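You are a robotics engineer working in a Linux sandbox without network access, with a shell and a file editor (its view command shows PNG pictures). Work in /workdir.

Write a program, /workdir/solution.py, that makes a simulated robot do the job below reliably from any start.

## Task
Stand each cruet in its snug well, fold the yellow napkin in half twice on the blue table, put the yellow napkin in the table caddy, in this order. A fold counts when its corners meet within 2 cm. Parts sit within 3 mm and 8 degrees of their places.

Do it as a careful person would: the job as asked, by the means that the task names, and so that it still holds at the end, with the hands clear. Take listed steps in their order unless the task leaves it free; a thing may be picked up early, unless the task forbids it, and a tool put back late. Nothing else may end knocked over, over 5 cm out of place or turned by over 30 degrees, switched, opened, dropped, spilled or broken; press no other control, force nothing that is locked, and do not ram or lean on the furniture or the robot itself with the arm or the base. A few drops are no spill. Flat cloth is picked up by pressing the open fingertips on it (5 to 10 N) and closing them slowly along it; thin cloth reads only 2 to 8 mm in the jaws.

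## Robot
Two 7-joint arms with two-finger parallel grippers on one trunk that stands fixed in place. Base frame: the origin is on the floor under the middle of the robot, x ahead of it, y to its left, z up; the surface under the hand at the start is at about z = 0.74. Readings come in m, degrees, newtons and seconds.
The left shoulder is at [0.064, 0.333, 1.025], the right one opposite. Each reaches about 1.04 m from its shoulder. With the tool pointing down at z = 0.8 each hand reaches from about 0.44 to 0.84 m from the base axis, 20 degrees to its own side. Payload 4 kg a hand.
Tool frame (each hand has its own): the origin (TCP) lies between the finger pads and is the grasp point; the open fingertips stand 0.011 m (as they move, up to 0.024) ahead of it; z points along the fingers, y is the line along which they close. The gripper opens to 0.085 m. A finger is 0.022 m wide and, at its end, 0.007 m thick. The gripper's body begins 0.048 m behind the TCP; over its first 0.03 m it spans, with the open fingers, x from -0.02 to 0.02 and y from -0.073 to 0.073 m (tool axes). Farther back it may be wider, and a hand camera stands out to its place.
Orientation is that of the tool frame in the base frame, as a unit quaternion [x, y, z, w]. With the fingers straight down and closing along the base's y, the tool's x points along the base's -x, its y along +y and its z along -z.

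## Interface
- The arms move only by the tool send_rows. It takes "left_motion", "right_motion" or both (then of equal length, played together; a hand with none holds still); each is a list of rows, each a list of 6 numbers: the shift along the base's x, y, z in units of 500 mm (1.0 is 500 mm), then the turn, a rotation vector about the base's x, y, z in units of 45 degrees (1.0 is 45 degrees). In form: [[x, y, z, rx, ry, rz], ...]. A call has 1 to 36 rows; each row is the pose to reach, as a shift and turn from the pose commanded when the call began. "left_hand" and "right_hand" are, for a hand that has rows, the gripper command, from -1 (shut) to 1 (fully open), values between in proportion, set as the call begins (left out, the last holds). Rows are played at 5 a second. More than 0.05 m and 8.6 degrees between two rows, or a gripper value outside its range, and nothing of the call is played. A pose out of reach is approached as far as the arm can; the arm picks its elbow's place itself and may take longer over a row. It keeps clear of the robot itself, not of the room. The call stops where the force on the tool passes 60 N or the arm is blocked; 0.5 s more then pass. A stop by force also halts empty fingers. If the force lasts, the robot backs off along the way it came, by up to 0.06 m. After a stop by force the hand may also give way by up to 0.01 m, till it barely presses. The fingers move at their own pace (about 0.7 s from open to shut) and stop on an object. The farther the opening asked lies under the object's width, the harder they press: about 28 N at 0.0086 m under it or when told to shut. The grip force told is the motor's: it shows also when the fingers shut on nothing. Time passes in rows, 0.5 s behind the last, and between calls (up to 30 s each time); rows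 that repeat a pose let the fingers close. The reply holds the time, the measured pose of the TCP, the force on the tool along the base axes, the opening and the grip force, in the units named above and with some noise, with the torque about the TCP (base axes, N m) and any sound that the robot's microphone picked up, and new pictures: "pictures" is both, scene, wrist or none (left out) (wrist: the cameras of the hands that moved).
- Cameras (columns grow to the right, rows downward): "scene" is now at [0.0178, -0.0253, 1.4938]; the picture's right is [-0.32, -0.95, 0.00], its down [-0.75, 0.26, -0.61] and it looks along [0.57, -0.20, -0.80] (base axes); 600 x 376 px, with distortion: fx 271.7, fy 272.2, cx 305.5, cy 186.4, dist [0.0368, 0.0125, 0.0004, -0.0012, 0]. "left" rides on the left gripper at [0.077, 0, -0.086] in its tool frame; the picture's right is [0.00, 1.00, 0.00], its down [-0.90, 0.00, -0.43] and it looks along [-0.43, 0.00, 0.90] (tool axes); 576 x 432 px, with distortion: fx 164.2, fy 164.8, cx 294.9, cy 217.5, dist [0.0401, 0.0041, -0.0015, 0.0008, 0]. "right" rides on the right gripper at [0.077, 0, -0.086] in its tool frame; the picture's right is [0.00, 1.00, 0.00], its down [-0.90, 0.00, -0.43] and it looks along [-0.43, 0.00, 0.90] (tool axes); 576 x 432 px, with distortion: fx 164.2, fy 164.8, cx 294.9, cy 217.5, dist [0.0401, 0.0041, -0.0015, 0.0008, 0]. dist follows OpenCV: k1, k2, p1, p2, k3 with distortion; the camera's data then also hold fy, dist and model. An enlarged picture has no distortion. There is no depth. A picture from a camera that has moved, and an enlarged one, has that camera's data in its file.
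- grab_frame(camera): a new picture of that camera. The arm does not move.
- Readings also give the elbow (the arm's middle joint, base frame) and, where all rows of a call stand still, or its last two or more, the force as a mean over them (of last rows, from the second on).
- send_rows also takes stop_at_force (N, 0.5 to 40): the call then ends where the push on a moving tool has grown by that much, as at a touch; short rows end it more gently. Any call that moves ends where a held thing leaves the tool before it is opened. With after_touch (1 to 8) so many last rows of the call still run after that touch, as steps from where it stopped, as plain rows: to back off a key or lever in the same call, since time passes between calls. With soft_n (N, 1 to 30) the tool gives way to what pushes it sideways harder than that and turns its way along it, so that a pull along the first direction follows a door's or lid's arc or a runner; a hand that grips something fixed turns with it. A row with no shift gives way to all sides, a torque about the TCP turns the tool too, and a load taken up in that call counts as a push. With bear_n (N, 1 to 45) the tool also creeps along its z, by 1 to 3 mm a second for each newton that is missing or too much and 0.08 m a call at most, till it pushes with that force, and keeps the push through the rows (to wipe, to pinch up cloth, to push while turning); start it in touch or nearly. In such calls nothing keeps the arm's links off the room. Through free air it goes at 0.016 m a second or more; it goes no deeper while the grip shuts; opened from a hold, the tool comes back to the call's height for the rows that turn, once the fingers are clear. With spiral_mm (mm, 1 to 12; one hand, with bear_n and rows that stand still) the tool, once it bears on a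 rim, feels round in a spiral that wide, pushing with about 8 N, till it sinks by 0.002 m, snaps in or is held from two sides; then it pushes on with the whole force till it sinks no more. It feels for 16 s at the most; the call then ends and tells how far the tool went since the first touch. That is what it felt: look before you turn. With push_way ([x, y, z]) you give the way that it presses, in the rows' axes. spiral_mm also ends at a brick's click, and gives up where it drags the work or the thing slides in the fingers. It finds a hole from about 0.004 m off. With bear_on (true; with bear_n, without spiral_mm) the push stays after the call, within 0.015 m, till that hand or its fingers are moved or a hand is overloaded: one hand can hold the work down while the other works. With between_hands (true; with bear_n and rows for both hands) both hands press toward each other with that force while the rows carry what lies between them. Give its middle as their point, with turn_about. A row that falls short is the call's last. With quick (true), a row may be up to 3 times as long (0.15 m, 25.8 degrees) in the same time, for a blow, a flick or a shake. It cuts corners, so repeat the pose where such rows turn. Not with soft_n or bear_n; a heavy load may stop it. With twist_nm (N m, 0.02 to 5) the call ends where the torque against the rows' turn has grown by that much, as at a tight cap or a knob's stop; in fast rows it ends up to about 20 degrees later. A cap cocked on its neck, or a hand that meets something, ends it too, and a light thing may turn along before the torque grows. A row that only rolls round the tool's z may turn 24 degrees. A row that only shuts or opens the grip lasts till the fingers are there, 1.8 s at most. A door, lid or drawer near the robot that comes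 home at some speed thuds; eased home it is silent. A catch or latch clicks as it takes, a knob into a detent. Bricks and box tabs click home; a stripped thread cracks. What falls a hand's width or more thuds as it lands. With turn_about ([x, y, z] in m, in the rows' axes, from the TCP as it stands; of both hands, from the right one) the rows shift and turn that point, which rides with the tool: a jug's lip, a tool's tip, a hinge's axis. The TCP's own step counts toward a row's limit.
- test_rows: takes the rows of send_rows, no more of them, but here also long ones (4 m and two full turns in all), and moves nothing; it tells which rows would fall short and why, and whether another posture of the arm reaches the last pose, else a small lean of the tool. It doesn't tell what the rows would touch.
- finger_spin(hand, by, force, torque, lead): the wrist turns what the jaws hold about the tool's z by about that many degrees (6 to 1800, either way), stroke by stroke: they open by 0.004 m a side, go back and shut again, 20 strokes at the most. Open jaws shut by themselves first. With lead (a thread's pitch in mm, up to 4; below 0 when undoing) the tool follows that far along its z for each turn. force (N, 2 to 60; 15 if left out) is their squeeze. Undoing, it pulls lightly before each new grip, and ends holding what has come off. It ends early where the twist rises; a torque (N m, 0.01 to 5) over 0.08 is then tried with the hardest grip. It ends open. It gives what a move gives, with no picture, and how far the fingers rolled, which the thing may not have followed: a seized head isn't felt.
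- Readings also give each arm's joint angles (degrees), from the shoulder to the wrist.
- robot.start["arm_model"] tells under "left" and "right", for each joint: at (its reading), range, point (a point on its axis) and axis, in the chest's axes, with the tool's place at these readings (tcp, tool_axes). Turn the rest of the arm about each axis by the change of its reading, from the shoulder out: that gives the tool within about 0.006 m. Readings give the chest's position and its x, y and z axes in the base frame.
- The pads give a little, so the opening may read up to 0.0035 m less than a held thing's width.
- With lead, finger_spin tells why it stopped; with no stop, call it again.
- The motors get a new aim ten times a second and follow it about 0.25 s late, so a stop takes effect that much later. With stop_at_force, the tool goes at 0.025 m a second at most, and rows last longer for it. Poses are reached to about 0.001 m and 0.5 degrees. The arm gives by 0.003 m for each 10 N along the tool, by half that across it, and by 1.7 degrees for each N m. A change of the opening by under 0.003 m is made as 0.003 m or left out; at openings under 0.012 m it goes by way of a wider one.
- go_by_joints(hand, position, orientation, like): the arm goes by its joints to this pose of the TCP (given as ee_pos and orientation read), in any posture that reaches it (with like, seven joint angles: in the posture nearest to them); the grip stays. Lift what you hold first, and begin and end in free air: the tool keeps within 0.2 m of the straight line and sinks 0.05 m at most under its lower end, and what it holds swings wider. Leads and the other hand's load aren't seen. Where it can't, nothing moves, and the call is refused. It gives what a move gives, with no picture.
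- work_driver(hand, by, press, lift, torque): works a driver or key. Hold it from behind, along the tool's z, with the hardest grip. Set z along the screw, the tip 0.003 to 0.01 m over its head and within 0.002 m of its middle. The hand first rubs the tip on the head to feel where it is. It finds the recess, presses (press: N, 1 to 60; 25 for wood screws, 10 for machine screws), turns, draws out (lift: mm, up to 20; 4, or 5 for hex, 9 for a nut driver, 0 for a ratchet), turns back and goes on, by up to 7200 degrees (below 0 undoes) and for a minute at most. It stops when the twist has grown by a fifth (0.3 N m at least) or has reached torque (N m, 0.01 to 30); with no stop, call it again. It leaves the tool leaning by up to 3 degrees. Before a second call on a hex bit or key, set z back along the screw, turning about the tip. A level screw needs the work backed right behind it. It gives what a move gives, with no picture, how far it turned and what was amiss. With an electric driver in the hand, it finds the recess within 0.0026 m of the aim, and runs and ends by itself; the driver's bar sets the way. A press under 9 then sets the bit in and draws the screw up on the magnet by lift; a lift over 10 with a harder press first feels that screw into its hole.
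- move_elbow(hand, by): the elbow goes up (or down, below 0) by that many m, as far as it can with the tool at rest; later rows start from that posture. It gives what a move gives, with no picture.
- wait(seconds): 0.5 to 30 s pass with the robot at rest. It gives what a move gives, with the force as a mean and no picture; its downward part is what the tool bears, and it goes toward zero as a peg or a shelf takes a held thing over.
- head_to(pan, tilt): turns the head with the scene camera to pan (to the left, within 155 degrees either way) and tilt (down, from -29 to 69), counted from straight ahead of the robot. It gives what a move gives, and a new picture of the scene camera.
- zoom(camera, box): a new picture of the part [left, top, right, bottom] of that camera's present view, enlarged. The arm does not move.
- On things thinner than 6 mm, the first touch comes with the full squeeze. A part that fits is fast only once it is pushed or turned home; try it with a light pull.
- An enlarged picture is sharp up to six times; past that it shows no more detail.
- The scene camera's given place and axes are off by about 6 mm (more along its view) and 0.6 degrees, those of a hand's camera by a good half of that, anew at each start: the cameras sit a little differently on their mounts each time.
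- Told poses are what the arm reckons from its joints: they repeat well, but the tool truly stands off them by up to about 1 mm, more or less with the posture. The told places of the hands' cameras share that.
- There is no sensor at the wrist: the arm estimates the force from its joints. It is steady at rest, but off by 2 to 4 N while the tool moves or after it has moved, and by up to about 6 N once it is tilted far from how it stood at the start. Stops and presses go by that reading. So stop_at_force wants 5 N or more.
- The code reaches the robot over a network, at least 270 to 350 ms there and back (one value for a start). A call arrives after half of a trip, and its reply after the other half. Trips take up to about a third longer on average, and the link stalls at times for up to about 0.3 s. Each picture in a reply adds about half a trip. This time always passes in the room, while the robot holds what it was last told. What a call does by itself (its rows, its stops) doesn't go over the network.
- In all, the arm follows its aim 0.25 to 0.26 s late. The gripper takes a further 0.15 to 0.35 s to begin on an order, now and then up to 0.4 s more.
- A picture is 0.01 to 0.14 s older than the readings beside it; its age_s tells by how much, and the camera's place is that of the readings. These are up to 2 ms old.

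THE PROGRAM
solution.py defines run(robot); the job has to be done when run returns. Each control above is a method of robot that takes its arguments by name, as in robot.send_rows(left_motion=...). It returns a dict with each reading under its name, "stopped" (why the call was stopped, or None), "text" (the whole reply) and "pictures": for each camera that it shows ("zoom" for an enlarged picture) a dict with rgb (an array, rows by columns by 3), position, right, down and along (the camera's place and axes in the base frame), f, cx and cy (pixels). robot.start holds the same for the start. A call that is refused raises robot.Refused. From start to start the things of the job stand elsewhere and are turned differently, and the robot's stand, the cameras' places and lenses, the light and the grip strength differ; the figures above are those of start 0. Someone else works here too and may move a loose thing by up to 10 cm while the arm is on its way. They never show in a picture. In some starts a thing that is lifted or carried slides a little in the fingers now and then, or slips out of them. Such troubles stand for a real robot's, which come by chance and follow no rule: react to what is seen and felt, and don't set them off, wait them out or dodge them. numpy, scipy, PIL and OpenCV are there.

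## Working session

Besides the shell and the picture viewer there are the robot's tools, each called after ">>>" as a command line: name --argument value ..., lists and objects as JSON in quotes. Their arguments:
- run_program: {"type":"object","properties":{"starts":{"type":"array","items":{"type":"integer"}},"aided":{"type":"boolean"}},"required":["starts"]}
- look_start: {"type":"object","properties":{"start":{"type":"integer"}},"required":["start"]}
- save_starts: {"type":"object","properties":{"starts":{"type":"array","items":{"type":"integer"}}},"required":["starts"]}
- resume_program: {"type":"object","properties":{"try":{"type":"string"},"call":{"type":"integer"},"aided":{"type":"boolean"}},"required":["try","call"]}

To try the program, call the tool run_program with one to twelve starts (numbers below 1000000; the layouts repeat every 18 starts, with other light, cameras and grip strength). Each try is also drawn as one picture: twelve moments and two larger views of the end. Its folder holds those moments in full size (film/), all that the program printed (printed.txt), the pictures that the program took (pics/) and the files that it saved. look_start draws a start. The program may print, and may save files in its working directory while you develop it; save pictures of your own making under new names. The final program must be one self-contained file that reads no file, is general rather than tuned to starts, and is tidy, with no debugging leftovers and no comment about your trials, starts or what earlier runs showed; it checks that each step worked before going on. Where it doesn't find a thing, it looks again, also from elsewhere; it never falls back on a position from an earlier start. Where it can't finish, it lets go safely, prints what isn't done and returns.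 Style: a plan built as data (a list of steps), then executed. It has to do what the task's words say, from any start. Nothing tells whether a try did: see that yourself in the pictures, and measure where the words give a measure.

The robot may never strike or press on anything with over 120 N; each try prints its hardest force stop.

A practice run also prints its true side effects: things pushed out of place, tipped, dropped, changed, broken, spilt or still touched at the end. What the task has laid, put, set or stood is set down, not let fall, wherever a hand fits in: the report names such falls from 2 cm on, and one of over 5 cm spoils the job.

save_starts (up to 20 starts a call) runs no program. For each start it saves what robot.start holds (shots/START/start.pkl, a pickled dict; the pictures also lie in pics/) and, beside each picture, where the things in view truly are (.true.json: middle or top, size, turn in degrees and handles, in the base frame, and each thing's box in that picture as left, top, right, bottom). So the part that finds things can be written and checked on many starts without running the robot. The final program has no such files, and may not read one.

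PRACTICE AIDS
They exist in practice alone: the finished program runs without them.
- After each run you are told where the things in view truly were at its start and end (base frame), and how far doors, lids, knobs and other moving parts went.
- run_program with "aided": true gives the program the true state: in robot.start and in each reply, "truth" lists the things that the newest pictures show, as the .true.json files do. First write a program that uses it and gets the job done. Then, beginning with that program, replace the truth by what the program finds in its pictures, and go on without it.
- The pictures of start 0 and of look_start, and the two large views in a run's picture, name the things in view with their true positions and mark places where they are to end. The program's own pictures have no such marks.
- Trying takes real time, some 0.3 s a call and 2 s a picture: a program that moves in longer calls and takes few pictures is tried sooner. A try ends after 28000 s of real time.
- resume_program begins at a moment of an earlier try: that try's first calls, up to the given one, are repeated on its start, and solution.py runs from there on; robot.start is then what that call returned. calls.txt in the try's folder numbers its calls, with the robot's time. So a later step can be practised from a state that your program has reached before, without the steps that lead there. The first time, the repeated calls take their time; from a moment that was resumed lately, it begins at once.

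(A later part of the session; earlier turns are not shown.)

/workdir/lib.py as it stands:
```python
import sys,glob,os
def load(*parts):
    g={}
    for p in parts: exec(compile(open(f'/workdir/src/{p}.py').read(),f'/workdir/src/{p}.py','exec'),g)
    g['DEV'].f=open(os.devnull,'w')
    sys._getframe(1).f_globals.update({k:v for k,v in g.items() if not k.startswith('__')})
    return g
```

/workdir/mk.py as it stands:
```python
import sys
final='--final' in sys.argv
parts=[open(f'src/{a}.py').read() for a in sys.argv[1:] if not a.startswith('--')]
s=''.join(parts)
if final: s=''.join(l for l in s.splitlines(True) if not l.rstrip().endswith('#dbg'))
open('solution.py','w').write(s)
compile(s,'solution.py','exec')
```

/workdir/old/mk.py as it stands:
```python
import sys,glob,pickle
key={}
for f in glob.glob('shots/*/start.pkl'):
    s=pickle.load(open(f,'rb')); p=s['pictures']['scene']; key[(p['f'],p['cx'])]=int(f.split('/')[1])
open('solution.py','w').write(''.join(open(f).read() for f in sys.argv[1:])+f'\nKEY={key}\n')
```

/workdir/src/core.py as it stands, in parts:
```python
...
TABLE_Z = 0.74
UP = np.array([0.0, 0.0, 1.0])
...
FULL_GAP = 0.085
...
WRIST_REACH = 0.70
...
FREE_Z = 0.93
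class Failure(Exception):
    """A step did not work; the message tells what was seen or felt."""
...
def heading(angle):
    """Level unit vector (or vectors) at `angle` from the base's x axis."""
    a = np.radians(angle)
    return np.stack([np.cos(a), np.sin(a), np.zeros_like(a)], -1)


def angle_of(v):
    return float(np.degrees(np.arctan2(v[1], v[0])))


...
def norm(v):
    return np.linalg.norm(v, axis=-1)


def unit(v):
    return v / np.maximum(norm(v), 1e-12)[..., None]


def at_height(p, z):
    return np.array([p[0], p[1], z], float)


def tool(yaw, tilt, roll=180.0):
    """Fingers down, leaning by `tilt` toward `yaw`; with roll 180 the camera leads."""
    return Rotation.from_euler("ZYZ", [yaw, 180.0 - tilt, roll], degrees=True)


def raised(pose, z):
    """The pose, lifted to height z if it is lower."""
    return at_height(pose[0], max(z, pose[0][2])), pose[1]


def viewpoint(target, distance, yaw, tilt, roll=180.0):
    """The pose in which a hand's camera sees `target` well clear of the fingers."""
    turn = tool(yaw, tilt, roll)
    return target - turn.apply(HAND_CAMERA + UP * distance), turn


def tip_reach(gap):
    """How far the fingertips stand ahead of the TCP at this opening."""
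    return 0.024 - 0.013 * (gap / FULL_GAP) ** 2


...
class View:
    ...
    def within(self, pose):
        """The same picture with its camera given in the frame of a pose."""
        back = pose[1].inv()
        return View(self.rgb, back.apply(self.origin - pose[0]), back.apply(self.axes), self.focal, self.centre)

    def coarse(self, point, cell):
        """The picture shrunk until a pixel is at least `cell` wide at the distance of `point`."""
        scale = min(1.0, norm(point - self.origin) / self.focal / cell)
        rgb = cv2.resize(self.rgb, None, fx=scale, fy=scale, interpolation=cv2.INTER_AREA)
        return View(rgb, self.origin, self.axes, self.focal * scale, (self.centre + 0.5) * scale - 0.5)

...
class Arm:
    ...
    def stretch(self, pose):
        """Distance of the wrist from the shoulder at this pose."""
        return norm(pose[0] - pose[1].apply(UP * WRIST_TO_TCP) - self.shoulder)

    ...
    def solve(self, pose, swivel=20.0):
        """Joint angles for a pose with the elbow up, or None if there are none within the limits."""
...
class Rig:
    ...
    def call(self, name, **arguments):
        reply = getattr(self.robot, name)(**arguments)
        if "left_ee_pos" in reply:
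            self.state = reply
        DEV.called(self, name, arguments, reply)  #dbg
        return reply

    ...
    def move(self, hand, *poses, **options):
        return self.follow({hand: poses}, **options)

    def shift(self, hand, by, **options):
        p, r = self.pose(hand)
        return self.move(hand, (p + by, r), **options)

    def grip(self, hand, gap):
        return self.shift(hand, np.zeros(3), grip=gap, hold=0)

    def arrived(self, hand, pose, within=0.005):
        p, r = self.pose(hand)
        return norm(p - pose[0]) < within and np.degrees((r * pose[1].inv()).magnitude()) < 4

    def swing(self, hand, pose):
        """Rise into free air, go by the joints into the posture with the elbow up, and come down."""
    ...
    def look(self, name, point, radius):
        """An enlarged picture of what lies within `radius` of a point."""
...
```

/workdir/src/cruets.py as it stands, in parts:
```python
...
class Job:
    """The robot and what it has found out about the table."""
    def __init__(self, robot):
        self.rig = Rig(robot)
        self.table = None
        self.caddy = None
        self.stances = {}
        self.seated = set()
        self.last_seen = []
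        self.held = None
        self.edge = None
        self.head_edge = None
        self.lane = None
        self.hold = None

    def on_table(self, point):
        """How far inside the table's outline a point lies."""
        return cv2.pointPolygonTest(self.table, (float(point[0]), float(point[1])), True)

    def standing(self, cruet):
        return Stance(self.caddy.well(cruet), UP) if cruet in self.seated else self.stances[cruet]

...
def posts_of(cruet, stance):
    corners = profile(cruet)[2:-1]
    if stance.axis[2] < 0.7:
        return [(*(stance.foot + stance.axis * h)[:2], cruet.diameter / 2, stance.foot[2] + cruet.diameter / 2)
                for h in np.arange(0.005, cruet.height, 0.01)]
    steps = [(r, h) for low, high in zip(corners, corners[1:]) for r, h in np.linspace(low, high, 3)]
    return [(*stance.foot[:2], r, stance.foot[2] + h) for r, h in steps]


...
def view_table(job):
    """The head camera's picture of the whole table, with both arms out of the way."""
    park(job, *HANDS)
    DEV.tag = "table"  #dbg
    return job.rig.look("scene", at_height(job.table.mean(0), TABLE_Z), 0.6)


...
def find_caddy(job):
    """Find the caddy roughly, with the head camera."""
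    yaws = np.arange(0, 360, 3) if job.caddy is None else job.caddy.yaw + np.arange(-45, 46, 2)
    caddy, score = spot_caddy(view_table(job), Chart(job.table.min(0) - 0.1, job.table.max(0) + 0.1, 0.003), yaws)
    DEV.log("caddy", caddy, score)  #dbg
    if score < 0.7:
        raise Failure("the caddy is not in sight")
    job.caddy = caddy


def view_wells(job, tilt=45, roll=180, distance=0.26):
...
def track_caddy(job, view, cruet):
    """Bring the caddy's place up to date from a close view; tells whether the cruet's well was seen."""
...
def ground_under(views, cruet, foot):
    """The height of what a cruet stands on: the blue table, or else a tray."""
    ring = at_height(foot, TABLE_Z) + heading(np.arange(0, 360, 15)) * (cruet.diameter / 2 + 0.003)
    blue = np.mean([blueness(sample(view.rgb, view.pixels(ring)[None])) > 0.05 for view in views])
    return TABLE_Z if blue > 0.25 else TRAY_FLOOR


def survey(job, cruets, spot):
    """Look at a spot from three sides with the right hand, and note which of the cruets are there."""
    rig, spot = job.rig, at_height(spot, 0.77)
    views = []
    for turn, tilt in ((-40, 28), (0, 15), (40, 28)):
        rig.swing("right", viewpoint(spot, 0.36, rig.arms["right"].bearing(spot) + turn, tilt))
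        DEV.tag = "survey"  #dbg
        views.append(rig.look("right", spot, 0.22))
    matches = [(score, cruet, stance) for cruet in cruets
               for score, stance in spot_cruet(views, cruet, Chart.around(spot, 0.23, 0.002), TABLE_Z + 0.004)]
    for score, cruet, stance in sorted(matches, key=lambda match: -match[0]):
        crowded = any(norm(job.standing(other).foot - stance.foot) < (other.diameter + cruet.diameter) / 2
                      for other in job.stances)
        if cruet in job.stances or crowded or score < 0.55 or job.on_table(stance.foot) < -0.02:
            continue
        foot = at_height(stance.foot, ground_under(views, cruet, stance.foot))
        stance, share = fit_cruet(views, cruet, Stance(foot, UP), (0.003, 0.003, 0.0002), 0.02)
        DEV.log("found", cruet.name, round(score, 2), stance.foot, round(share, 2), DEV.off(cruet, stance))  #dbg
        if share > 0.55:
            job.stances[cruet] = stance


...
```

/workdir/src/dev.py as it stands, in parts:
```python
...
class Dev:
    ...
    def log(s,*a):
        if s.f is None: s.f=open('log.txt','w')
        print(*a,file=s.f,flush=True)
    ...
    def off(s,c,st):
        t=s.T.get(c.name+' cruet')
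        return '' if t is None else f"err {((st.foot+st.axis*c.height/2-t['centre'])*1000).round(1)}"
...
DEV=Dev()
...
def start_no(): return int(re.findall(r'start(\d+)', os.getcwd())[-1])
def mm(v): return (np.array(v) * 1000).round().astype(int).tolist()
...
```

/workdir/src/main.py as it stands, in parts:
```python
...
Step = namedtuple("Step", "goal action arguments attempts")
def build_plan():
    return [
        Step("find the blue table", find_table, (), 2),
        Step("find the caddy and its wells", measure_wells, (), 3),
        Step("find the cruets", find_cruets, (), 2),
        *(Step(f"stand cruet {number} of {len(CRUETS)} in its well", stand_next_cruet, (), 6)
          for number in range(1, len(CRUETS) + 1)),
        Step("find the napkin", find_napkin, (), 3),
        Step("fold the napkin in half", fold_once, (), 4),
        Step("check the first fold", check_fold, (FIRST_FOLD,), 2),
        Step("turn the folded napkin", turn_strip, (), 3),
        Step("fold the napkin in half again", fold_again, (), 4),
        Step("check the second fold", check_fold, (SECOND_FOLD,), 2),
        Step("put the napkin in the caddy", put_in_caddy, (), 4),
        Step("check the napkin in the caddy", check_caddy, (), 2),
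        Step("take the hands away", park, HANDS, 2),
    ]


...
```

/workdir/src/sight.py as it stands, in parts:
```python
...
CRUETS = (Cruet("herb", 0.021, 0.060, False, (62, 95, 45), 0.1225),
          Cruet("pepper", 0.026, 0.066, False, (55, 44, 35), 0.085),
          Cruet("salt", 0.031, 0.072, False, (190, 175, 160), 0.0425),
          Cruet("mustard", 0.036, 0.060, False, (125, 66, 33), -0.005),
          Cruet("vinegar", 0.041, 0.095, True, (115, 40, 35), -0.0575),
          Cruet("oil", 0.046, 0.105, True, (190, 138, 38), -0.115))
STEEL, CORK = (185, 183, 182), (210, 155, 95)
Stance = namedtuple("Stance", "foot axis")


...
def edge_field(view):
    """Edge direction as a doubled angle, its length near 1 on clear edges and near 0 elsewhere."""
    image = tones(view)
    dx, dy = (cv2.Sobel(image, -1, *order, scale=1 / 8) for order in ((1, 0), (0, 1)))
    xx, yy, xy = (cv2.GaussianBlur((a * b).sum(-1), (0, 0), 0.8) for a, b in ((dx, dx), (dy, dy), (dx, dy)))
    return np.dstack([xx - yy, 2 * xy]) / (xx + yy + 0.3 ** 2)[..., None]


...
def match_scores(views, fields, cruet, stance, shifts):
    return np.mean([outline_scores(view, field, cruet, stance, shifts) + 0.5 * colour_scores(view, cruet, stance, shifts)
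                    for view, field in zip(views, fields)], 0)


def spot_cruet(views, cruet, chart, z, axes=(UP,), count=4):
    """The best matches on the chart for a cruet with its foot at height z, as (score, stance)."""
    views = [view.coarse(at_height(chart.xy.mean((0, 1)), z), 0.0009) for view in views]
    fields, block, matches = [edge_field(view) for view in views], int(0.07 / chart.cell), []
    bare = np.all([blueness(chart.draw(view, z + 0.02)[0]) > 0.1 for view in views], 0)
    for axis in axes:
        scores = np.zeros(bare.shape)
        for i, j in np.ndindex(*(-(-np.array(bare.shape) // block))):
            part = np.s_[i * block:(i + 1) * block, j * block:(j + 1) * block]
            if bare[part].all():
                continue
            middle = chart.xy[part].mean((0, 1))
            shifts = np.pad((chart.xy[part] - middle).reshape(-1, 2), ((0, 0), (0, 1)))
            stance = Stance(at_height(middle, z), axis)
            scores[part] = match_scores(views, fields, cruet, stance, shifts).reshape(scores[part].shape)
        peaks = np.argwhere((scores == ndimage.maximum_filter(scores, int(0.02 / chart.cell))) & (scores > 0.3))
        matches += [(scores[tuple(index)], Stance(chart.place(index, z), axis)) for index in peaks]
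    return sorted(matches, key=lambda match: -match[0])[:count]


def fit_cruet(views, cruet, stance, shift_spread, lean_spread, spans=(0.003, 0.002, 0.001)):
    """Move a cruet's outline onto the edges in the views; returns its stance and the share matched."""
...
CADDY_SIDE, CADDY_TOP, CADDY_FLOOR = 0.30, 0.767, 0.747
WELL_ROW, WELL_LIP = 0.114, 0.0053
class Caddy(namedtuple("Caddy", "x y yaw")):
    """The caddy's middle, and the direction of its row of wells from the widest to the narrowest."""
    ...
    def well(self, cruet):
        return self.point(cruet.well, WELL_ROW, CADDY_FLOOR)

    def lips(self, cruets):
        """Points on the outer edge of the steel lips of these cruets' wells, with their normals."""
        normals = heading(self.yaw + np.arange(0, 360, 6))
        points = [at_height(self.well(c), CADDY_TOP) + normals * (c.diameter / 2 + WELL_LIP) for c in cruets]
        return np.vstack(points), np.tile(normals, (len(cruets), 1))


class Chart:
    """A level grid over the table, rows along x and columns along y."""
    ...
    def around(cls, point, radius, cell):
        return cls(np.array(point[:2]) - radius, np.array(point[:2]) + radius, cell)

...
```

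```bash
cd /workdir; cp src/cruets.py src/cruets_v1.py; python - <<'E'
s=open('src/cruets.py').read()
head=s[:s.index("def survey(job")]
head=head.replace("    if stance.axis[2] < 0.7:\n","    if not stance.upright():\n")
head=head.replace('''    if score < 0.7:
        raise Failure("the caddy is not in sight")
    job.caddy = caddy
''','''    if score < 0.7:
        raise Failure("the caddy is not in sight")
    if job.caddy is None or norm(caddy.point(0, WELL_ROW, 0) - job.caddy.point(0, WELL_ROW, 0)) > 0.025:
        job.caddy = caddy
''')
rest='''def standing_matches(views, cruet, spot):
    """Where the views show the cruet standing, as (score, stance)."""
    for score, stance in spot_cruet(views, cruet, Chart.around(spot, 0.23, 0.002), TABLE_Z + 0.004):
        foot = at_height(stance.foot, ground_under(views, cruet, stance.foot))
        stance, share = fit_cruet(views, cruet, Stance(foot, UP), (0.003, 0.003, 0.0002), 0.02)
        if score > 0.6 and share > 0.55:
            yield score, stance


def lying_matches(views, cruet, spot):
    """Where the views show the cruet lying on its side, as (score, stance)."""
    height, axes = TABLE_Z + 0.004 + cruet.diameter / 2, heading(np.arange(0, 360, 12))
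    for _, stance in spot_cruet(views[1:2], cruet, Chart.around(spot, 0.23, 0.003), height, axes, 12):
        stance, share = fit_cruet(views, cruet, stance, (0.005, 0.005, 0.005), 8, (0.006, 0.004, 0.003, 0.002, 0.001))
        score = match_score(views, cruet, stance)
        if score > 0.7 and share > 0.6:
            yield score, stance


def survey(job, cruets, spot):
    """Look at a spot from three sides with the right hand, and note which of the cruets are there."""
    rig, spot = job.rig, at_height(spot, 0.77)
    views, matches = [], []
    for turn, tilt in ((-40, 28), (0, 15), (40, 28)):
        rig.swing("right", viewpoint(spot, 0.36, rig.arms["right"].bearing(spot) + turn, tilt))
        DEV.tag = "survey"  #dbg
        views.append(rig.look("right", spot, 0.22))
    for cruet in cruets:
        found = list(standing_matches(views, cruet, spot))
        if all(score < 0.85 for score, _ in found):
            found += lying_matches(views, cruet, spot)
        matches += [(score, cruet, stance) for score, stance in found]
    for score, cruet, stance in sorted(matches, key=lambda match: -match[0]):
        middle = stance.point(cruet.height / 2)
        crowded = np.any(norm(job.posts()[:, :2] - middle[:2]) < job.posts()[:, 2] + cruet.diameter / 4)
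        DEV.log("match", cruet.name, round(score, 2), stance, crowded, DEV.off(cruet, stance))  #dbg
        if cruet not in job.stances and not crowded and job.on_table(middle) > -0.02:
            job.stances[cruet] = stance
            if stance.upright() and norm(stance.foot - job.caddy.well(cruet)) < 0.004:
                job.seated.add(cruet)


def likely_spot(job, cruets):
    """The middle of the group of places at which the head camera sees a likeness of these cruets."""
    view, chart = view_table(job), Chart(job.table.min(0), job.table.max(0), 0.003)
    hints = np.array([stance.foot for cruet in cruets for _, stance in spot_cruet([view], cruet, chart, TABLE_Z, count=1)])
    if not len(hints):
        return at_height(job.table.mean(0), TABLE_Z)
    hints = hints[norm(hints - hints[norm(hints[:, None] - hints).sum(1).argmin()]) < 0.3]
    return (hints.min(0) + hints.max(0)) / 2


def find_cruets(job):
    """Find all cruets whose place is not known: first where they are likely to be, then all over the table."""
    def missing():
        return [cruet for cruet in CRUETS if cruet not in job.stances]

    if not missing():
        return
    first = likely_spot(job, missing()) if job.last_seen is None else job.last_seen
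    low, high = job.table.min(0), job.table.max(0)
    spots = [np.array([low[0] + x, y, TABLE_Z]) for x in (0.13, 0.38) for y in np.linspace(low[1] + 0.15, high[1] - 0.15, 3)]
    for spot in [first] + sorted(spots, key=lambda spot: norm(spot - first)):
        survey(job, missing(), spot)
        if not missing():
            return
    raise Failure("not found: " + ", ".join(cruet.name for cruet in missing()))


# ---------------------------------------------------------------- choosing how to hold a cruet

GRASP_HEIGHT, FALLEN_GRASP_HEIGHT = 0.048, 0.033
PICK_PLAY, PLACE_PLAY = 0.014, 0.006
TILTS = (-33, 72)
Choice = namedtuple("Choice", "merit room pose")
Carry = namedtuple("Carry", "merit room tilt pick place")


def hand_spheres(gap):
    """The hand as spheres in the tool frame: rows of x, y, z and radius."""
    half, tip = gap / 2, tip_reach(gap)
    links = ((0.007, 0.004, 0.004, 0.005), (0.007, 0.004, 0.014, 0.005), (0.007, 0.004, 0.024, 0.005),
             (0.005, 0.007, 0.034, 0.009), (0.009, 0.008, 0.047, 0.011), (0.004, 0.022, 0.050, 0.010))
    finger = [(side * x, half + y, tip - back, r) for x, y, back, r in links for side in (1, -1)]
    finger += [(0, half / 2 + 0.042, -0.058, 0.013), (0, 0.058, -0.08, 0.014)]
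    body = [(0, 0, z, 0.04) for z in (-0.10, -0.13)] + [(0, 0, z, 0.048) for z in (-0.17, -0.21, -0.26, -0.31)]
    camera = [(0.08, y, -0.10, 0.03) for y in (-0.02, 0, 0.02)]
    return np.array(finger + [(x, -y, z, r) for x, y, z, r in finger] + body + camera)


def loaded_spheres(held):
    """The hand together with its cruet, which may have slid down a little."""
    radius = held.cruet.diameter / 2
    load = [(*held.stance.point(h), radius) for h in np.linspace(radius - 0.015, held.cruet.height - radius, 5)]
    return np.vstack([hand_spheres(held.cruet.diameter + PLACE_PLAY), load])


def clearance(pose, spheres, posts):
    """The least distance between spheres that ride on the tool and upright cylinders."""
    if not len(posts):
        return 1.0
    centres = (pose[0] + pose[1].apply(spheres[:, :3]))[:, None]
    beside, above = norm(centres[..., :2] - posts[:, :2]) - posts[:, 2], centres[..., 2] - posts[:, 3]
    distance = np.hypot(np.maximum(beside, 0), np.maximum(above, 0)) + np.minimum(np.maximum(beside, above), 0)
    return float((distance - spheres[:, 3:]).min())


def choose_pose(job, options, spheres, posts):
    """Of pairs of a cost and a pose, the pose within reach that leaves the right hand most room for its cost."""
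    arm, choices = job.rig.arms["right"], []
    for cost, pose in options:
        if 0.30 < arm.stretch(pose) < WRIST_REACH + 0.02:
            room, strain = clearance(pose, spheres, posts), max(0, arm.stretch(pose) - WRIST_REACH + 0.005)
            choices.append(Choice(min(room, 0.012) + 3 * min(room + 0.002, 0) - cost - 0.15 * strain, room, pose))
    for merit, room, pose in sorted(choices, key=lambda choice: -choice.merit):
        postures = [arm.solve((pose[0] + UP * lift, pose[1])) for lift in (0, 0.12)]
        if all(joints is not None for joints in postures):
            straight_wrist = max(0, 25 - min(joints[5] for joints in postures))
            return Choice(merit - 1e-4 * straight_wrist, room, pose)
    return Choice(-1.0, -1.0, None)


def plan_carry(job, cruet):
    """The tilt and the two headings that leave the hand most room at the standing cruet and at its well."""
    def choose(foot, tilt, play):
        bearing = job.rig.arms["right"].bearing(foot)
        options = [(abs(turn) * 3e-5, (foot + UP * GRASP_HEIGHT, tool(bearing + turn, tilt))) for turn in range(-80, 81, 5)]
        return choose_pose(job, options, hand_spheres(cruet.diameter + play), job.posts(cruet))

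    carries = []
    for tilt in range(30 if cruet.necked else 14, 56, 8):
        pick, place = choose(job.stances[cruet].foot, tilt, PICK_PLAY), choose(job.caddy.well(cruet), tilt, PLACE_PLAY)
        merit = min(pick.merit, place.merit) + 0.3 * max(pick.merit, place.merit) - tilt * 2e-5
        carries.append(Carry(merit, min(pick.room, place.room), tilt, pick.pose, place.pose))
    return max(carries, key=lambda carry: carry.merit)


def next_cruet(job):
    """Narrow ones first, so that no tall one stands beside the next well, unless one is hemmed in."""
    rooms = {}
    for cruet in CRUETS:
        if cruet not in job.seated and max(rooms.values(), default=0) < 0.005:
            rooms[cruet] = plan_carry(job, cruet).room
    return max(rooms, key=rooms.get)


def plan_fallen_grasp(job, cruet):
    """A grasp from above on a lying cruet, if possible leaning toward its top so that it can be stood up."""
    stance, gap, options = job.stances[cruet], cruet.diameter + PICK_PLAY, []
    tips = np.array([(x, y, tip_reach(gap)) for x in (-0.011, 0.011) for y in (-gap / 2 - 0.007, gap / 2 + 0.007)])
    for side, tilt, lean, depth in product((0, 180), range(-30, 51, 10), range(-24, 25, 8), (0.011, 0.005)):
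        turn = Rotation.from_rotvec(stance.axis * lean, degrees=True) * tool(angle_of(stance.axis) + side, tilt)
        fingers = turn.apply(UP)
        back = max(tip_reach(gap) - depth, (0.002 - cruet.diameter / 2 - turn.apply(tips)[:, 2].min()) / -fingers[2])
        bite, stands_at = tip_reach(gap) - back, tilt_of(turn.inv().apply(stance.axis))
        if bite > 0.002 and min(abs(stands_at), abs(stands_at - 90), abs(stands_at + 90)) < 60:
            cost = 0.5 * (0.011 - bite) + 1e-4 * abs(lean) + 5e-5 * abs(tilt) + 0.008 * (not TILTS[0] < stands_at < TILTS[1])
            options.append((cost, (stance.point(FALLEN_GRASP_HEIGHT) - fingers * back, turn)))
    return choose_pose(job, options, hand_spheres(gap), np.vstack([job.posts(cruet), job.caddy.walls()]))


def plan_setting_aside(job):
    """A pose that stands the held cruet on the caddy's floor, or else lays it there ready to be stood up."""
    arm, (cruet, stance), options = job.rig.arms["right"], job.held[:2], []
    for along, across, pitch, turned in product((-0.07, 0, 0.07), (-0.075, -0.02), (0, 90, -90), range(-180, 180, 15)):
        spot, tilt = job.caddy.point(along, across, CADDY_FLOOR), tilt_of(stance.axis) + pitch
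        turn = tool(arm.bearing(spot) + turned, tilt)
        if not TILTS[0] < tilt < TILTS[1]:
            continue
        if not pitch:
            options.append((3e-5 * abs(turned) + 0.01 * arm.stretch((spot, turn)), (spot - turn.apply(stance.foot), turn)))
        elif arm.stretch((spot + UP * 0.03, tool(angle_of(turn.apply(stance.axis)), -25))) < WRIST_REACH - 0.01:
            middle = spot + UP * cruet.diameter / 2
            options.append((0.03 + 1e-5 * abs(turned), (middle - turn.apply(stance.point(cruet.height / 2)), turn)))
    return choose_pose(job, options, loaded_spheres(job.held), np.vstack([job.posts(cruet), job.caddy.walls()]))


# ---------------------------------------------------------------- standing the cruets in their wells

# The held cruet's stance in tool axes, and how the hand's camera saw it there, as (stance, share).
Held = namedtuple("Held", "cruet stance seen")


def sight_cruet(job, cruet, stance, within):
    """Look for a cruet within some distance of where it should be; returns its stance or None."""
    view = job.rig.look("right", stance.point(cruet.height / 2), 0.07 + within)
    for score, match in spot_cruet([view], cruet, Chart.around(stance.foot, within, 0.001), stance.foot[2], [stance.axis], 2):
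        match, share = fit_cruet([view], cruet, match, (0.003, 0.003, 0.0001), 0.02 if stance.upright() else 1.0)
        DEV.log("sight", cruet.name, round(score, 2), round(share, 2), (match.foot - stance.foot) * 1000, DEV.off(cruet, match))  #dbg
        if score > 0.4 and share > (0.45 if score > 0.9 else 0.6):
            return match
    return None


def close_view(job, cruet, stance):
    return job.rig.look("right", stance.point(cruet.height * 0.7), 0.05 if stance.upright() else 0.07)


def refit_cruet(view, cruet, stance):
    """The cruet's exact stance from right above it, or None if it is not there."""
    match, share = fit_cruet([view], cruet, stance, (0.003, 0.003, 0.0001), 0.02, (0.004, 0.003, 0.002, 0.001))
    DEV.log("refit", cruet.name, round(share, 2), (match.foot - stance.foot) * 1000, DEV.off(cruet, match))  #dbg
    return match if share > (0.5 if stance.upright() else 0.35) and norm(match.foot - stance.foot) < 0.006 else None


def fit_in_hand(job, view, cruet, stance):
    return fit_cruet([view.within(job.rig.pose("right"))], cruet, stance, (0.004, 0.001, 0.004), 3)


def lose(job, cruet, spot, why):
    """Note that a cruet has to be looked for, and give up this attempt."""
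    job.stances.pop(cruet, None)
    job.held, job.last_seen = None, spot
    raise Failure(f"the {cruet.name} cruet {why}")


def reach_for(job, cruet, grasp, way_up):
    """Bring the open fingers around a cruet from `way_up`, following it with the camera."""
    rig, stance, turn = job.rig, job.stances[cruet], grasp[1]
    offset, gone = grasp[0] - stance.foot, "is no longer where it was"
    stance = sight_cruet(job, cruet, stance, 0.01) or lose(job, cruet, stance.foot, gone)
    over = (stance.foot + offset + way_up, turn)
    if not stance.upright():
        rig.swing("right", raised(over, FREE_Z))
    rig.move("right", raised(over, 0.90), over, grip=cruet.diameter + PICK_PLAY)
    DEV.tag = cruet.name + "_near"  #dbg
    if not rig.arrived("right", over):
        raise Failure(f"the hand does not get over the {cruet.name} cruet")
    stance = refit_cruet(close_view(job, cruet, stance), cruet, stance) or lose(job, cruet, stance.foot, gone)
    job.stances[cruet], grasp = stance, (stance.foot + offset, turn)
    if rig.move("right", (grasp[0] + way_up, turn), grasp, step=0.02, stop_at_force=9):
        rig.shift("right", UP * 0.001)
    DEV.tag = cruet.name + "_open"  #dbg
    if not rig.arrived("right", grasp, 0.005 if stance.upright() else 0.012):
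        lose(job, cruet, stance.foot, "is not between the fingers")
    if refit_cruet(close_view(job, cruet, stance), cruet, stance) is None:
        lose(job, cruet, stance.foot, gone)


def close_on(job, cruet):
    """Shut the fingers on a cruet and note how it sits in them; tells whether they hold it alone."""
    rig, stance = job.rig, job.stances[cruet]
    rig.grip("right", 0.0)
    if abs(rig.gap("right") - cruet.diameter + 0.0007) > 0.002:
        rig.grip("right", cruet.diameter + PICK_PLAY)
        return False
    DEV.tag = cruet.name + "_held"  #dbg
    view, (p, r) = close_view(job, cruet, stance), rig.pose("right")
    stance = refit_cruet(view, cruet, stance) or stance
    stance = Stance(r.inv().apply(stance.foot - p), r.inv().apply(stance.axis))
    job.held = Held(cruet, stance, fit_in_hand(job, view, cruet, stance))
    return True


def pick_standing(job, cruet):
    rig, foot, carry = job.rig, job.stances[cruet].foot, plan_carry(job, cruet)
    DEV.log("PLAN", cruet.name, round(carry.room, 4), carry.tilt); DEV.tag = cruet.name + "_hover"  #dbg
    if carry.room < -0.004:
        raise Failure(f"there is no room for the hand at the {cruet.name} cruet")
    rig.swing("right", viewpoint(foot + UP * 0.03, 0.30, yaw_of(carry.pick[1]), min(carry.tilt, 25)))
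    rig.grip("right", FULL_GAP)
    reach_for(job, cruet, carry.pick, UP * (cruet.height + 0.03 - GRASP_HEIGHT))
    if not close_on(job, cruet):
        lose(job, cruet, foot, "was not grasped")
    return carry


def pick_fallen(job, cruet):
    """Grasp a lying cruet; where the fingers catch a rim along with it, take it a little higher."""
    rig, middle, choice = job.rig, job.stances[cruet].point(cruet.height / 2), plan_fallen_grasp(job, cruet)
    DEV.fallen(job, cruet, choice); DEV.tag = cruet.name + "_fallen"  #dbg
    if choice.room < -0.002:
        raise Failure(f"there is no room for the hand at the fallen {cruet.name} cruet")
    rig.swing("right", viewpoint(middle, 0.30, rig.arms["right"].bearing(middle), 20))
    rig.grip("right", FULL_GAP)
    way_up = unit(np.cross(job.stances[cruet].axis, choice.pose[1].apply([0, 1, 0])))
    reach_for(job, cruet, choice.pose, way_up * np.sign(way_up[2]) * 0.06)
    for _ in range(3):
        if close_on(job, cruet):
            return
        rig.shift("right", UP * 0.004)
    lose(job, cruet, middle, "was not grasped")


def check_hold(job):
    if job.rig.gap("right") < job.held.cruet.diameter - 0.005:
        lose(job, job.held.cruet, job.rig.pose("right")[0], "slipped out of the fingers")


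def check_slide(job):
    """See whether the held cruet still sits in the fingers as it did; a small slide is allowed for."""
    (cruet, stance, (before, share_before)), (p, r) = job.held, job.rig.pose("right")
    DEV.tag = cruet.name + "_slide"  #dbg
    view = close_view(job, cruet, Stance(p + r.apply(stance.foot), UP))
    now, share = fit_in_hand(job, view, cruet, stance)
    slide, turned = now.foot - before.foot, tilt_of(now.axis) - tilt_of(before.axis)
    DEV.slide(job, r.apply(slide), turned, share_before, share)  #dbg
    if norm(slide) > 0.006 or abs(turned) > 3.5 or share < share_before - 0.25:
        raise Failure(f"the {cruet.name} cruet has shifted in the fingers")


def carry_cruet(job, goal):
    """Take the held cruet to above `goal`, no higher than the other cruets make it necessary."""
    rig, start, posts = job.rig, job.rig.pose("right"), job.posts(job.held.cruet)
    spheres, turn = loaded_spheres(job.held), (goal[1] * start[1].inv()).as_rotvec()
    for z in np.arange(0.86, 0.95, 0.01):
        way = [(at_height(start[0] + (goal[0] - start[0]) * s, z), Rotation.from_rotvec(turn * s) * start[1])
               for s in np.linspace(0, 1, 40)]
        if min(clearance(pose, spheres, posts) for pose in way) > 0.005:
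            break
    tipped = abs(goal[1].apply(UP)[2] - start[1].apply(UP)[2]) > 0.15 or np.degrees(norm(turn)) > 150
    DEV.drop(job, way)  #dbg
    if rig.move("right", *([raised(start, 0.97)] if tipped else [way[0], way[-1]]), step=0.035, hold=2):
        rig.call("wait", seconds=1.0)
    check_hold(job)
    if not rig.arrived("right", way[-1], 0.01):
        rig.swing("right", raised(way[-1], 0.97))
        check_hold(job)


def poise_cruet(job, goal):
    """Bring the held cruet to just above the pose in which it is to be set down."""
    rig = job.rig
    rig.move("right", raised(goal, rig.pose("right")[0][2]), (goal[0] + UP * 0.045, goal[1]), step=0.03, hold=2)
    check_hold(job)
    if norm((rig.pose("right")[0] - goal[0])[:2]) > 0.003:
        raise Failure(f"the hand does not get the {job.held.cruet.name} cruet over its place")


def lower_cruet(job, goal, beyond):
    """Lower the held cruet until it bears, at most `beyond` its goal; returns how far above the goal it stopped."""
    job.rig.move("right", (goal[0] + UP * 0.04, goal[1]), (goal[0] - UP * beyond, goal[1]), step=0.01, stop_at_force=9)
    return job.rig.pose("right")[0][2] - goal[0][2]


def release_cruet(job):
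    """Open the fingers a little and lift them off; returns the stance in which the cruet was let go."""
    (cruet, stance, _), (p, r) = job.held, job.rig.pose("right")
    job.rig.grip("right", cruet.diameter + PLACE_PLAY)
    job.held = None
    job.rig.move("right", raised((p, r), CADDY_FLOOR + cruet.height + 0.05), step=0.03, hold=0)
    foot, axis = p + r.apply(stance.foot), r.apply(stance.axis)
    if axis[2] > 0.7:
        return Stance(at_height(foot, CADDY_FLOOR), UP)
    return Stance(at_height(foot, CADDY_FLOOR + cruet.diameter / 2), unit(at_height(axis, 0)))


def insert_cruet(job, carry):
    """Bring the held cruet to its well and push it home."""
    rig, (cruet, stance, _), turn = job.rig, job.held, carry.place[1]
    for back in (0.07, 0.12, 0.04, 0.10):
        before = job.caddy.well(cruet)
        carry_cruet(job, (before - heading(yaw_of(turn)) * (back + 0.002 * max(0, 40 - carry.tilt)), turn))
        DEV.tag = cruet.name + "_well"  #dbg
        if track_caddy(job, rig.look("right", at_height(before, CADDY_TOP), 0.09 if back == 0.07 else 0.2), cruet):
            if norm(job.caddy.well(cruet) - before) < 0.02:
                break
    else:
        raise Failure(f"the {cruet.name} cruet's well is not in sight")
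    goal = (job.caddy.well(cruet) - turn.apply(stance.foot), turn)
    poise_cruet(job, goal)
    check_slide(job)
    touched = lower_cruet(job, goal, 0.004)
    DEV.log("LOWERED", cruet.name, round(touched, 4))  #dbg
    down = dict(hold=2, bear_n=10, push_way=[0, 0, -1])
    if touched > 0.0155:
        rig.shift("right", np.zeros(3), spiral_mm=5, **down)
    elif touched > 0.002:
        rig.shift("right", np.zeros(3), soft_n=4, **dict(down, hold=8))
    DEV.log("SEAT", cruet.name, (rig.pose("right")[0] - goal[0]) * 1000)  #dbg
    check_hold(job)
    if rig.pose("right")[0][2] - goal[0][2] > max(0.0155, touched - 0.012):
        raise Failure(f"the {cruet.name} cruet did not go into its well")


def set_cruet_aside(job):
    """Set the held cruet down on the caddy's floor, from where it can be grasped afresh."""
    cruet, choice = job.held.cruet, plan_setting_aside(job)
    DEV.fallen(job, cruet, choice)  #dbg
    if choice.pose is None:
        raise Failure(f"there is no place in the caddy for the {cruet.name} cruet")
    carry_cruet(job, choice.pose)
    poise_cruet(job, choice.pose)
    lower_cruet(job, choice.pose, max(0.004, choice.pose[0][2] - CADDY_FLOOR - 0.03))
    job.stances[cruet] = release_cruet(job)


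def stand_cruets(job, count):
    """Stand one more cruet in its well, so that `count` of them are in place; fallen ones are stood up first."""
    find_cruets(job)
    for cruet, _ in product(CRUETS, range(3)):
        if not job.standing(cruet).upright():
            pick_fallen(job, cruet)
            set_cruet_aside(job)
    if len(job.seated) >= count:
        return
    cruet = next_cruet(job)
    carry = pick_standing(job, cruet)
    insert_cruet(job, carry)
    stance = release_cruet(job)
    job.rig.move("right", raised(viewpoint(stance.point(0.04), 0.22, yaw_of(carry.place[1]), 32), 0.90), grip=FULL_GAP)
    DEV.tag = cruet.name + "_stood"  #dbg
    if sight_cruet(job, cruet, stance, 0.005) is None:
        lose(job, cruet, stance.foot, "is not seen in its well")
    job.seated.add(cruet)
'''
head=head.replace("self.last_seen = []","self.last_seen = None")
open('src/cruets.py','w').write(head+rest)

s=open('src/core.py').read()
s=s.replace('''def raised(pose, z):''','''def yaw_of(turn):
    return angle_of(turn.apply([1, 0, 0]))


def tilt_of(axis):
    """The tool's tilt at which a direction, given in tool axes, points straight up."""
    return angle_of((-axis[2], axis[0]))


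def raised(pose, z):''')
open('src/core.py','w').write(s)

s=open('src/sight.py').read()
s=s.replace('''Stance = namedtuple("Stance", "foot axis")
''','''

class Stance(namedtuple("Stance", "foot axis")):
    """The middle of a cruet's foot, and the direction from there to its top."""

    def point(self, height):
        return self.foot + self.axis * height

    def upright(self):
        return self.axis[2] > 0.7
''')
s=s.replace('''def spot_cruet(''','''def match_score(views, cruet, stance):
    views = [view.coarse(stance.foot, 0.0009) for view in views]
    return match_scores(views, [edge_field(view) for view in views], cruet, stance, np.zeros((1, 3)))[0]


def spot_cruet(''')
s=s.replace('''    def lips(self, cruets):''','''    def walls(self):
        """The rim and the strip with the wells as upright cylinders: rows of x, y, radius and height of the top."""
        run, side = np.linspace(-0.147, 0.147, 60), np.full(60, 0.147)
        lines = ((run, side), (run, -side), (side, run), (-side, run), (run, 0 * run + 0.08))
        posts = [(x, y, 0.004, CADDY_TOP) for line in lines for x, y, _ in self.point(*line, 0)]
        return np.array(posts + [(*self.well(c)[:2], c.diameter / 2 + WELL_LIP, CADDY_TOP) for c in CRUETS])

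    def lips(self, cruets):''')
open('src/sight.py','w').write(s)

s=open('src/main.py').read()
s=s.replace('stand_next_cruet, (), 6)','stand_cruets, (number,), 8)')
open('src/main.py','w').write(s)

s=open('src/dev.py').read()
s+='''
def _fallen(job, cruet, choice):
    if choice.pose is None: DEV.log('R choice', cruet.name, None); return
    p, r = choice.pose; z = r.apply(UP)
    DEV.log('R choice', cruet.name, 'held' if job.held else 'lying', 'room', mm([choice.room]), 'at', mm(p), 'yaw', round(yaw_of(r)), 'tilt', round(tilt_of(r.inv().apply(UP))), 'lean', round(np.degrees(np.arcsin(r.apply([0, 1, 0])[2]))),
            'stands at', round(tilt_of(job.held.stance.axis if job.held else r.inv().apply(job.stances[cruet].axis))), DEV.T.get(cruet.name + ' cruet'))
DEV.fallen = _fallen
def _slide(job, slide, turned, a, b):
    c, st, _ = job.held; p, r = job.rig.pose('right'); t = DEV.T.get(c.name + ' cruet')
    DEV.log('R slide', c.name, (slide * 1000).round(1), round(turned, 1), round(a, 2), round(b, 2), '' if t is None else f"true {((t['centre'] - p - r.apply(st.point(c.height / 2))) * 1000).round(1)} tilt {t['tilt']}")
DEV.slide = _slide
DEV.drop = lambda job, way: None
'''
open('src/dev.py','w').write(s)
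E
cat > src/x13.py <<'E'


def build_plan():
    return [Step("table", find_table, (), 2), Step("wells", measure_wells, (), 3), Step("find the cruets", find_cruets, (), 2),
        *(Step(f"stand cruet {number} of {len(CRUETS)} in its well", stand_cruets, (number,), 8) for number in range(1, len(CRUETS) + 1))]
E
python mk.py core dev sight seen cruets cloth main x13 && python - <<'E'
from lib import *
import pickle,types,time
load('core','dev','sight','seen','cruets')
DEV.f=sys.stdout
job=Job(types.SimpleNamespace(start=pickle.load(open('shots/0/start.pkl','rb'))))
rng=np.random.default_rng(0)
for k in range(14):
    job.caddy=[Caddy(0.61,0.03,-91),Caddy(0.7,0.06,9),Caddy(0.68,0.06,-176),Caddy(0.62,0.08,82)][k%4]
    c=CRUETS[k%6]; job.stances={x:None for x in CRUETS[:k%6]}; job.seated=set(job.stances); job.held=None
    mid=np.array([rng.uniform(0.5,0.8),rng.uniform(-0.7,-0.3),0.746+c.diameter/2]); ax=heading(rng.uniform(0,360))
    job.stances[c]=Stance(mid-ax*c.height/2,ax); print('--',mm(mid),round(angle_of(ax)))
    for rnd in range(3):
        t=time.time(); st=job.stances[c]; job.held=None; ch=plan_fallen_grasp(job,c); DEV.fallen(job,c,ch)
        if ch.pose is None: break
        p,r=ch.pose; job.held=Held(c,Stance(r.inv().apply(st.foot-p),r.inv().apply(st.axis)),None)
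        ch=plan_setting_aside(job); DEV.fallen(job,c,ch)
        if ch.pose is None: break
        p,r=ch.pose; job.stances[c]=Stance(p+r.apply(job.held.stance.foot),r.apply(job.held.stance.axis))
        if job.stances[c].upright(): print(round(time.time()-t,1)); break
E
```

```text
-- [691, -592, 756] 15
R choice herb lying room [407] at [694, -591, 770] yaw 15 tilt 0 lean 0 stands at 90 None
R choice herb held room [25] at [537, -38, 771] yaw 17 tilt 0 lean 0 stands at 90 None
R choice herb lying room [43] at [542, -36, 773] yaw 17 tilt -20 lean 0 stands at 70 None
R choice herb held room [13] at [523, -50, 786] yaw 47 tilt 70 lean 0 stands at 70 None
0.1
-- [505, -375, 759] -31
R choice pepper lying room [227] at [509, -377, 772] yaw -31 tilt -20 lean 0 stands at 70 None
R choice pepper held room [18] at [630, -28, 785] yaw 13 tilt 70 lean 0 stands at 70 None
0.1
-- [682, -408, 762] -164
R choice salt lying room [261] at [682, -408, 771] yaw -164 tilt -20 lean 0 stands at 70 None
R choice salt held room [14] at [600, 72, 783] yaw 22 tilt 70 lean 0 stands at 70 None
0.1
-- [781, -374, 764] 1
R choice mustard lying room [226] at [782, -374, 772] yaw 1 tilt 10 lean 0 stands at 100 None
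R choice mustard held room [43] at [631, 7, 773] yaw -59 tilt 10 lean 0 stands at 100 None
R choice mustard lying room [33] at [633, 3, 773] yaw -59 tilt -20 lean 0 stands at 70 None
R choice mustard held room [20] at [677, -2, 783] yaw 13 tilt 70 lean 0 stands at 70 None
0.2
-- [757, -687, 766] -97
R choice vinegar lying room [515] at [757, -672, 775] yaw -97 tilt 0 lean -16 stands at 90 None
R choice vinegar held room [19] at [524, -49, 777] yaw 47 tilt 0 lean 0 stands at 90 None
R choice vinegar lying room [24] at [526, -47, 775] yaw 47 tilt -20 lean 0 stands at 70 None
R choice vinegar held room [12] at [528, 29, 783] yaw 23 tilt 70 lean 0 stands at 70 None
0.2
-- [553, -355, 769] -165
R choice oil lying room [188] at [568, -351, 775] yaw -165 tilt -30 lean 0 stands at 60 None
R choice oil held room [23] at [637, -26, 783] yaw 13 tilt 60 lean 0 stands at 60 None
0.2
-- [590, -531, 756] 10
R choice herb lying room [365] at [599, -529, 772] yaw 10 tilt -20 lean 0 stands at 70 None
R choice herb held room [18] at [594, 69, 786] yaw 22 tilt 70 lean 0 stands at 70 None
0.1
-- [537, -432, 759] -127
R choice pepper lying room [344] at [535, -435, 772] yaw -127 tilt -20 lean 0 stands at 70 None
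R choice pepper held room [12] at [621, -1, 785] yaw 46 tilt 70 lean 0 stands at 70 None
0.1
-- [685, -547, 762] -1
R choice salt lying room [362] at [682, -546, 771] yaw -1 tilt 0 lean 0 stands at 90 None
R choice salt held room [19] at [531, -40, 772] yaw 17 tilt 0 lean 0 stands at 90 None
R choice salt lying room [37] at [534, -39, 772] yaw 17 tilt -20 lean 0 stands at 70 None
R choice salt held room [14] at [526, 28, 783] yaw 23 tilt 70 lean 0 stands at 70 None
0.2
-- [794, -426, 764] -126
R choice mustard lying room [311] at [791, -431, 772] yaw -126 tilt -20 lean 0 stands at 70 None
R choice mustard held room [14] at [635, -27, 783] yaw 13 tilt 70 lean 0 stands at 70 None
0.1
-- [707, -544, 766] 49
R choice vinegar lying room [341] at [698, -553, 774] yaw 46 tilt -20 lean 8 stands at 70 None
R choice vinegar held room [12] at [602, 72, 783] yaw 22 tilt 70 lean 0 stands at 70 None
0.1
-- [716, -490, 769] 112
R choice oil lying room [289] at [723, -506, 775] yaw 112 tilt -20 lean 0 stands at 70 None
R choice oil held room [17] at [679, -1, 782] yaw 13 tilt 70 lean 0 stands at 70 None
0.1
-- [646, -344, 756] -24
R choice herb lying room [183] at [654, -348, 772] yaw -24 tilt -20 lean 0 stands at 70 None
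R choice herb held room [13] at [523, -50, 786] yaw 47 tilt 70 lean 0 stands at 70 None
0.2
-- [607, -471, 759] 116
R choice pepper lying room [228] at [605, -467, 772] yaw 116 tilt -20 lean 0 stands at 70 None
R choice pepper held room [18] at [630, -28, 785] yaw 13 tilt 70 lean 0 stands at 70 None
0.2
```

```bash
cd /workdir; cat > src/x14.py <<'E'
_dropped = set()
def _drop(job, way):
    c = job.held.cruet; k = CRUETS.index(c)
    if c in _dropped or (start_no() + k) % 2: return
    _dropped.add(c); rng = np.random.default_rng(start_no() * 10 + k); rig = job.rig
    d = norm(way[-1][0] - way[0][0]); s = rng.uniform(0, 0.1) / d if rng.random() < 0.75 else rng.uniform(0, 0.7)
    i = min(int(s * 39), 28); j = min(39, i + int(0.1 / d * 39))
    rig.move("right", way[0], way[i], step=0.035, hold=0)
    rig.move("right", way[j], step=0.035, hold=0, grip=c.diameter + 0.008); rig.grip("right", 0.0)
    DEV.log("R DROPPED", c.name, mm(way[i][0]))
    rig.call("wait", seconds=1.0); check_hold(job)
DEV.drop = _drop
E
python mk.py core dev sight seen cruets cloth main x13 x14
```

```text
(no output)
```

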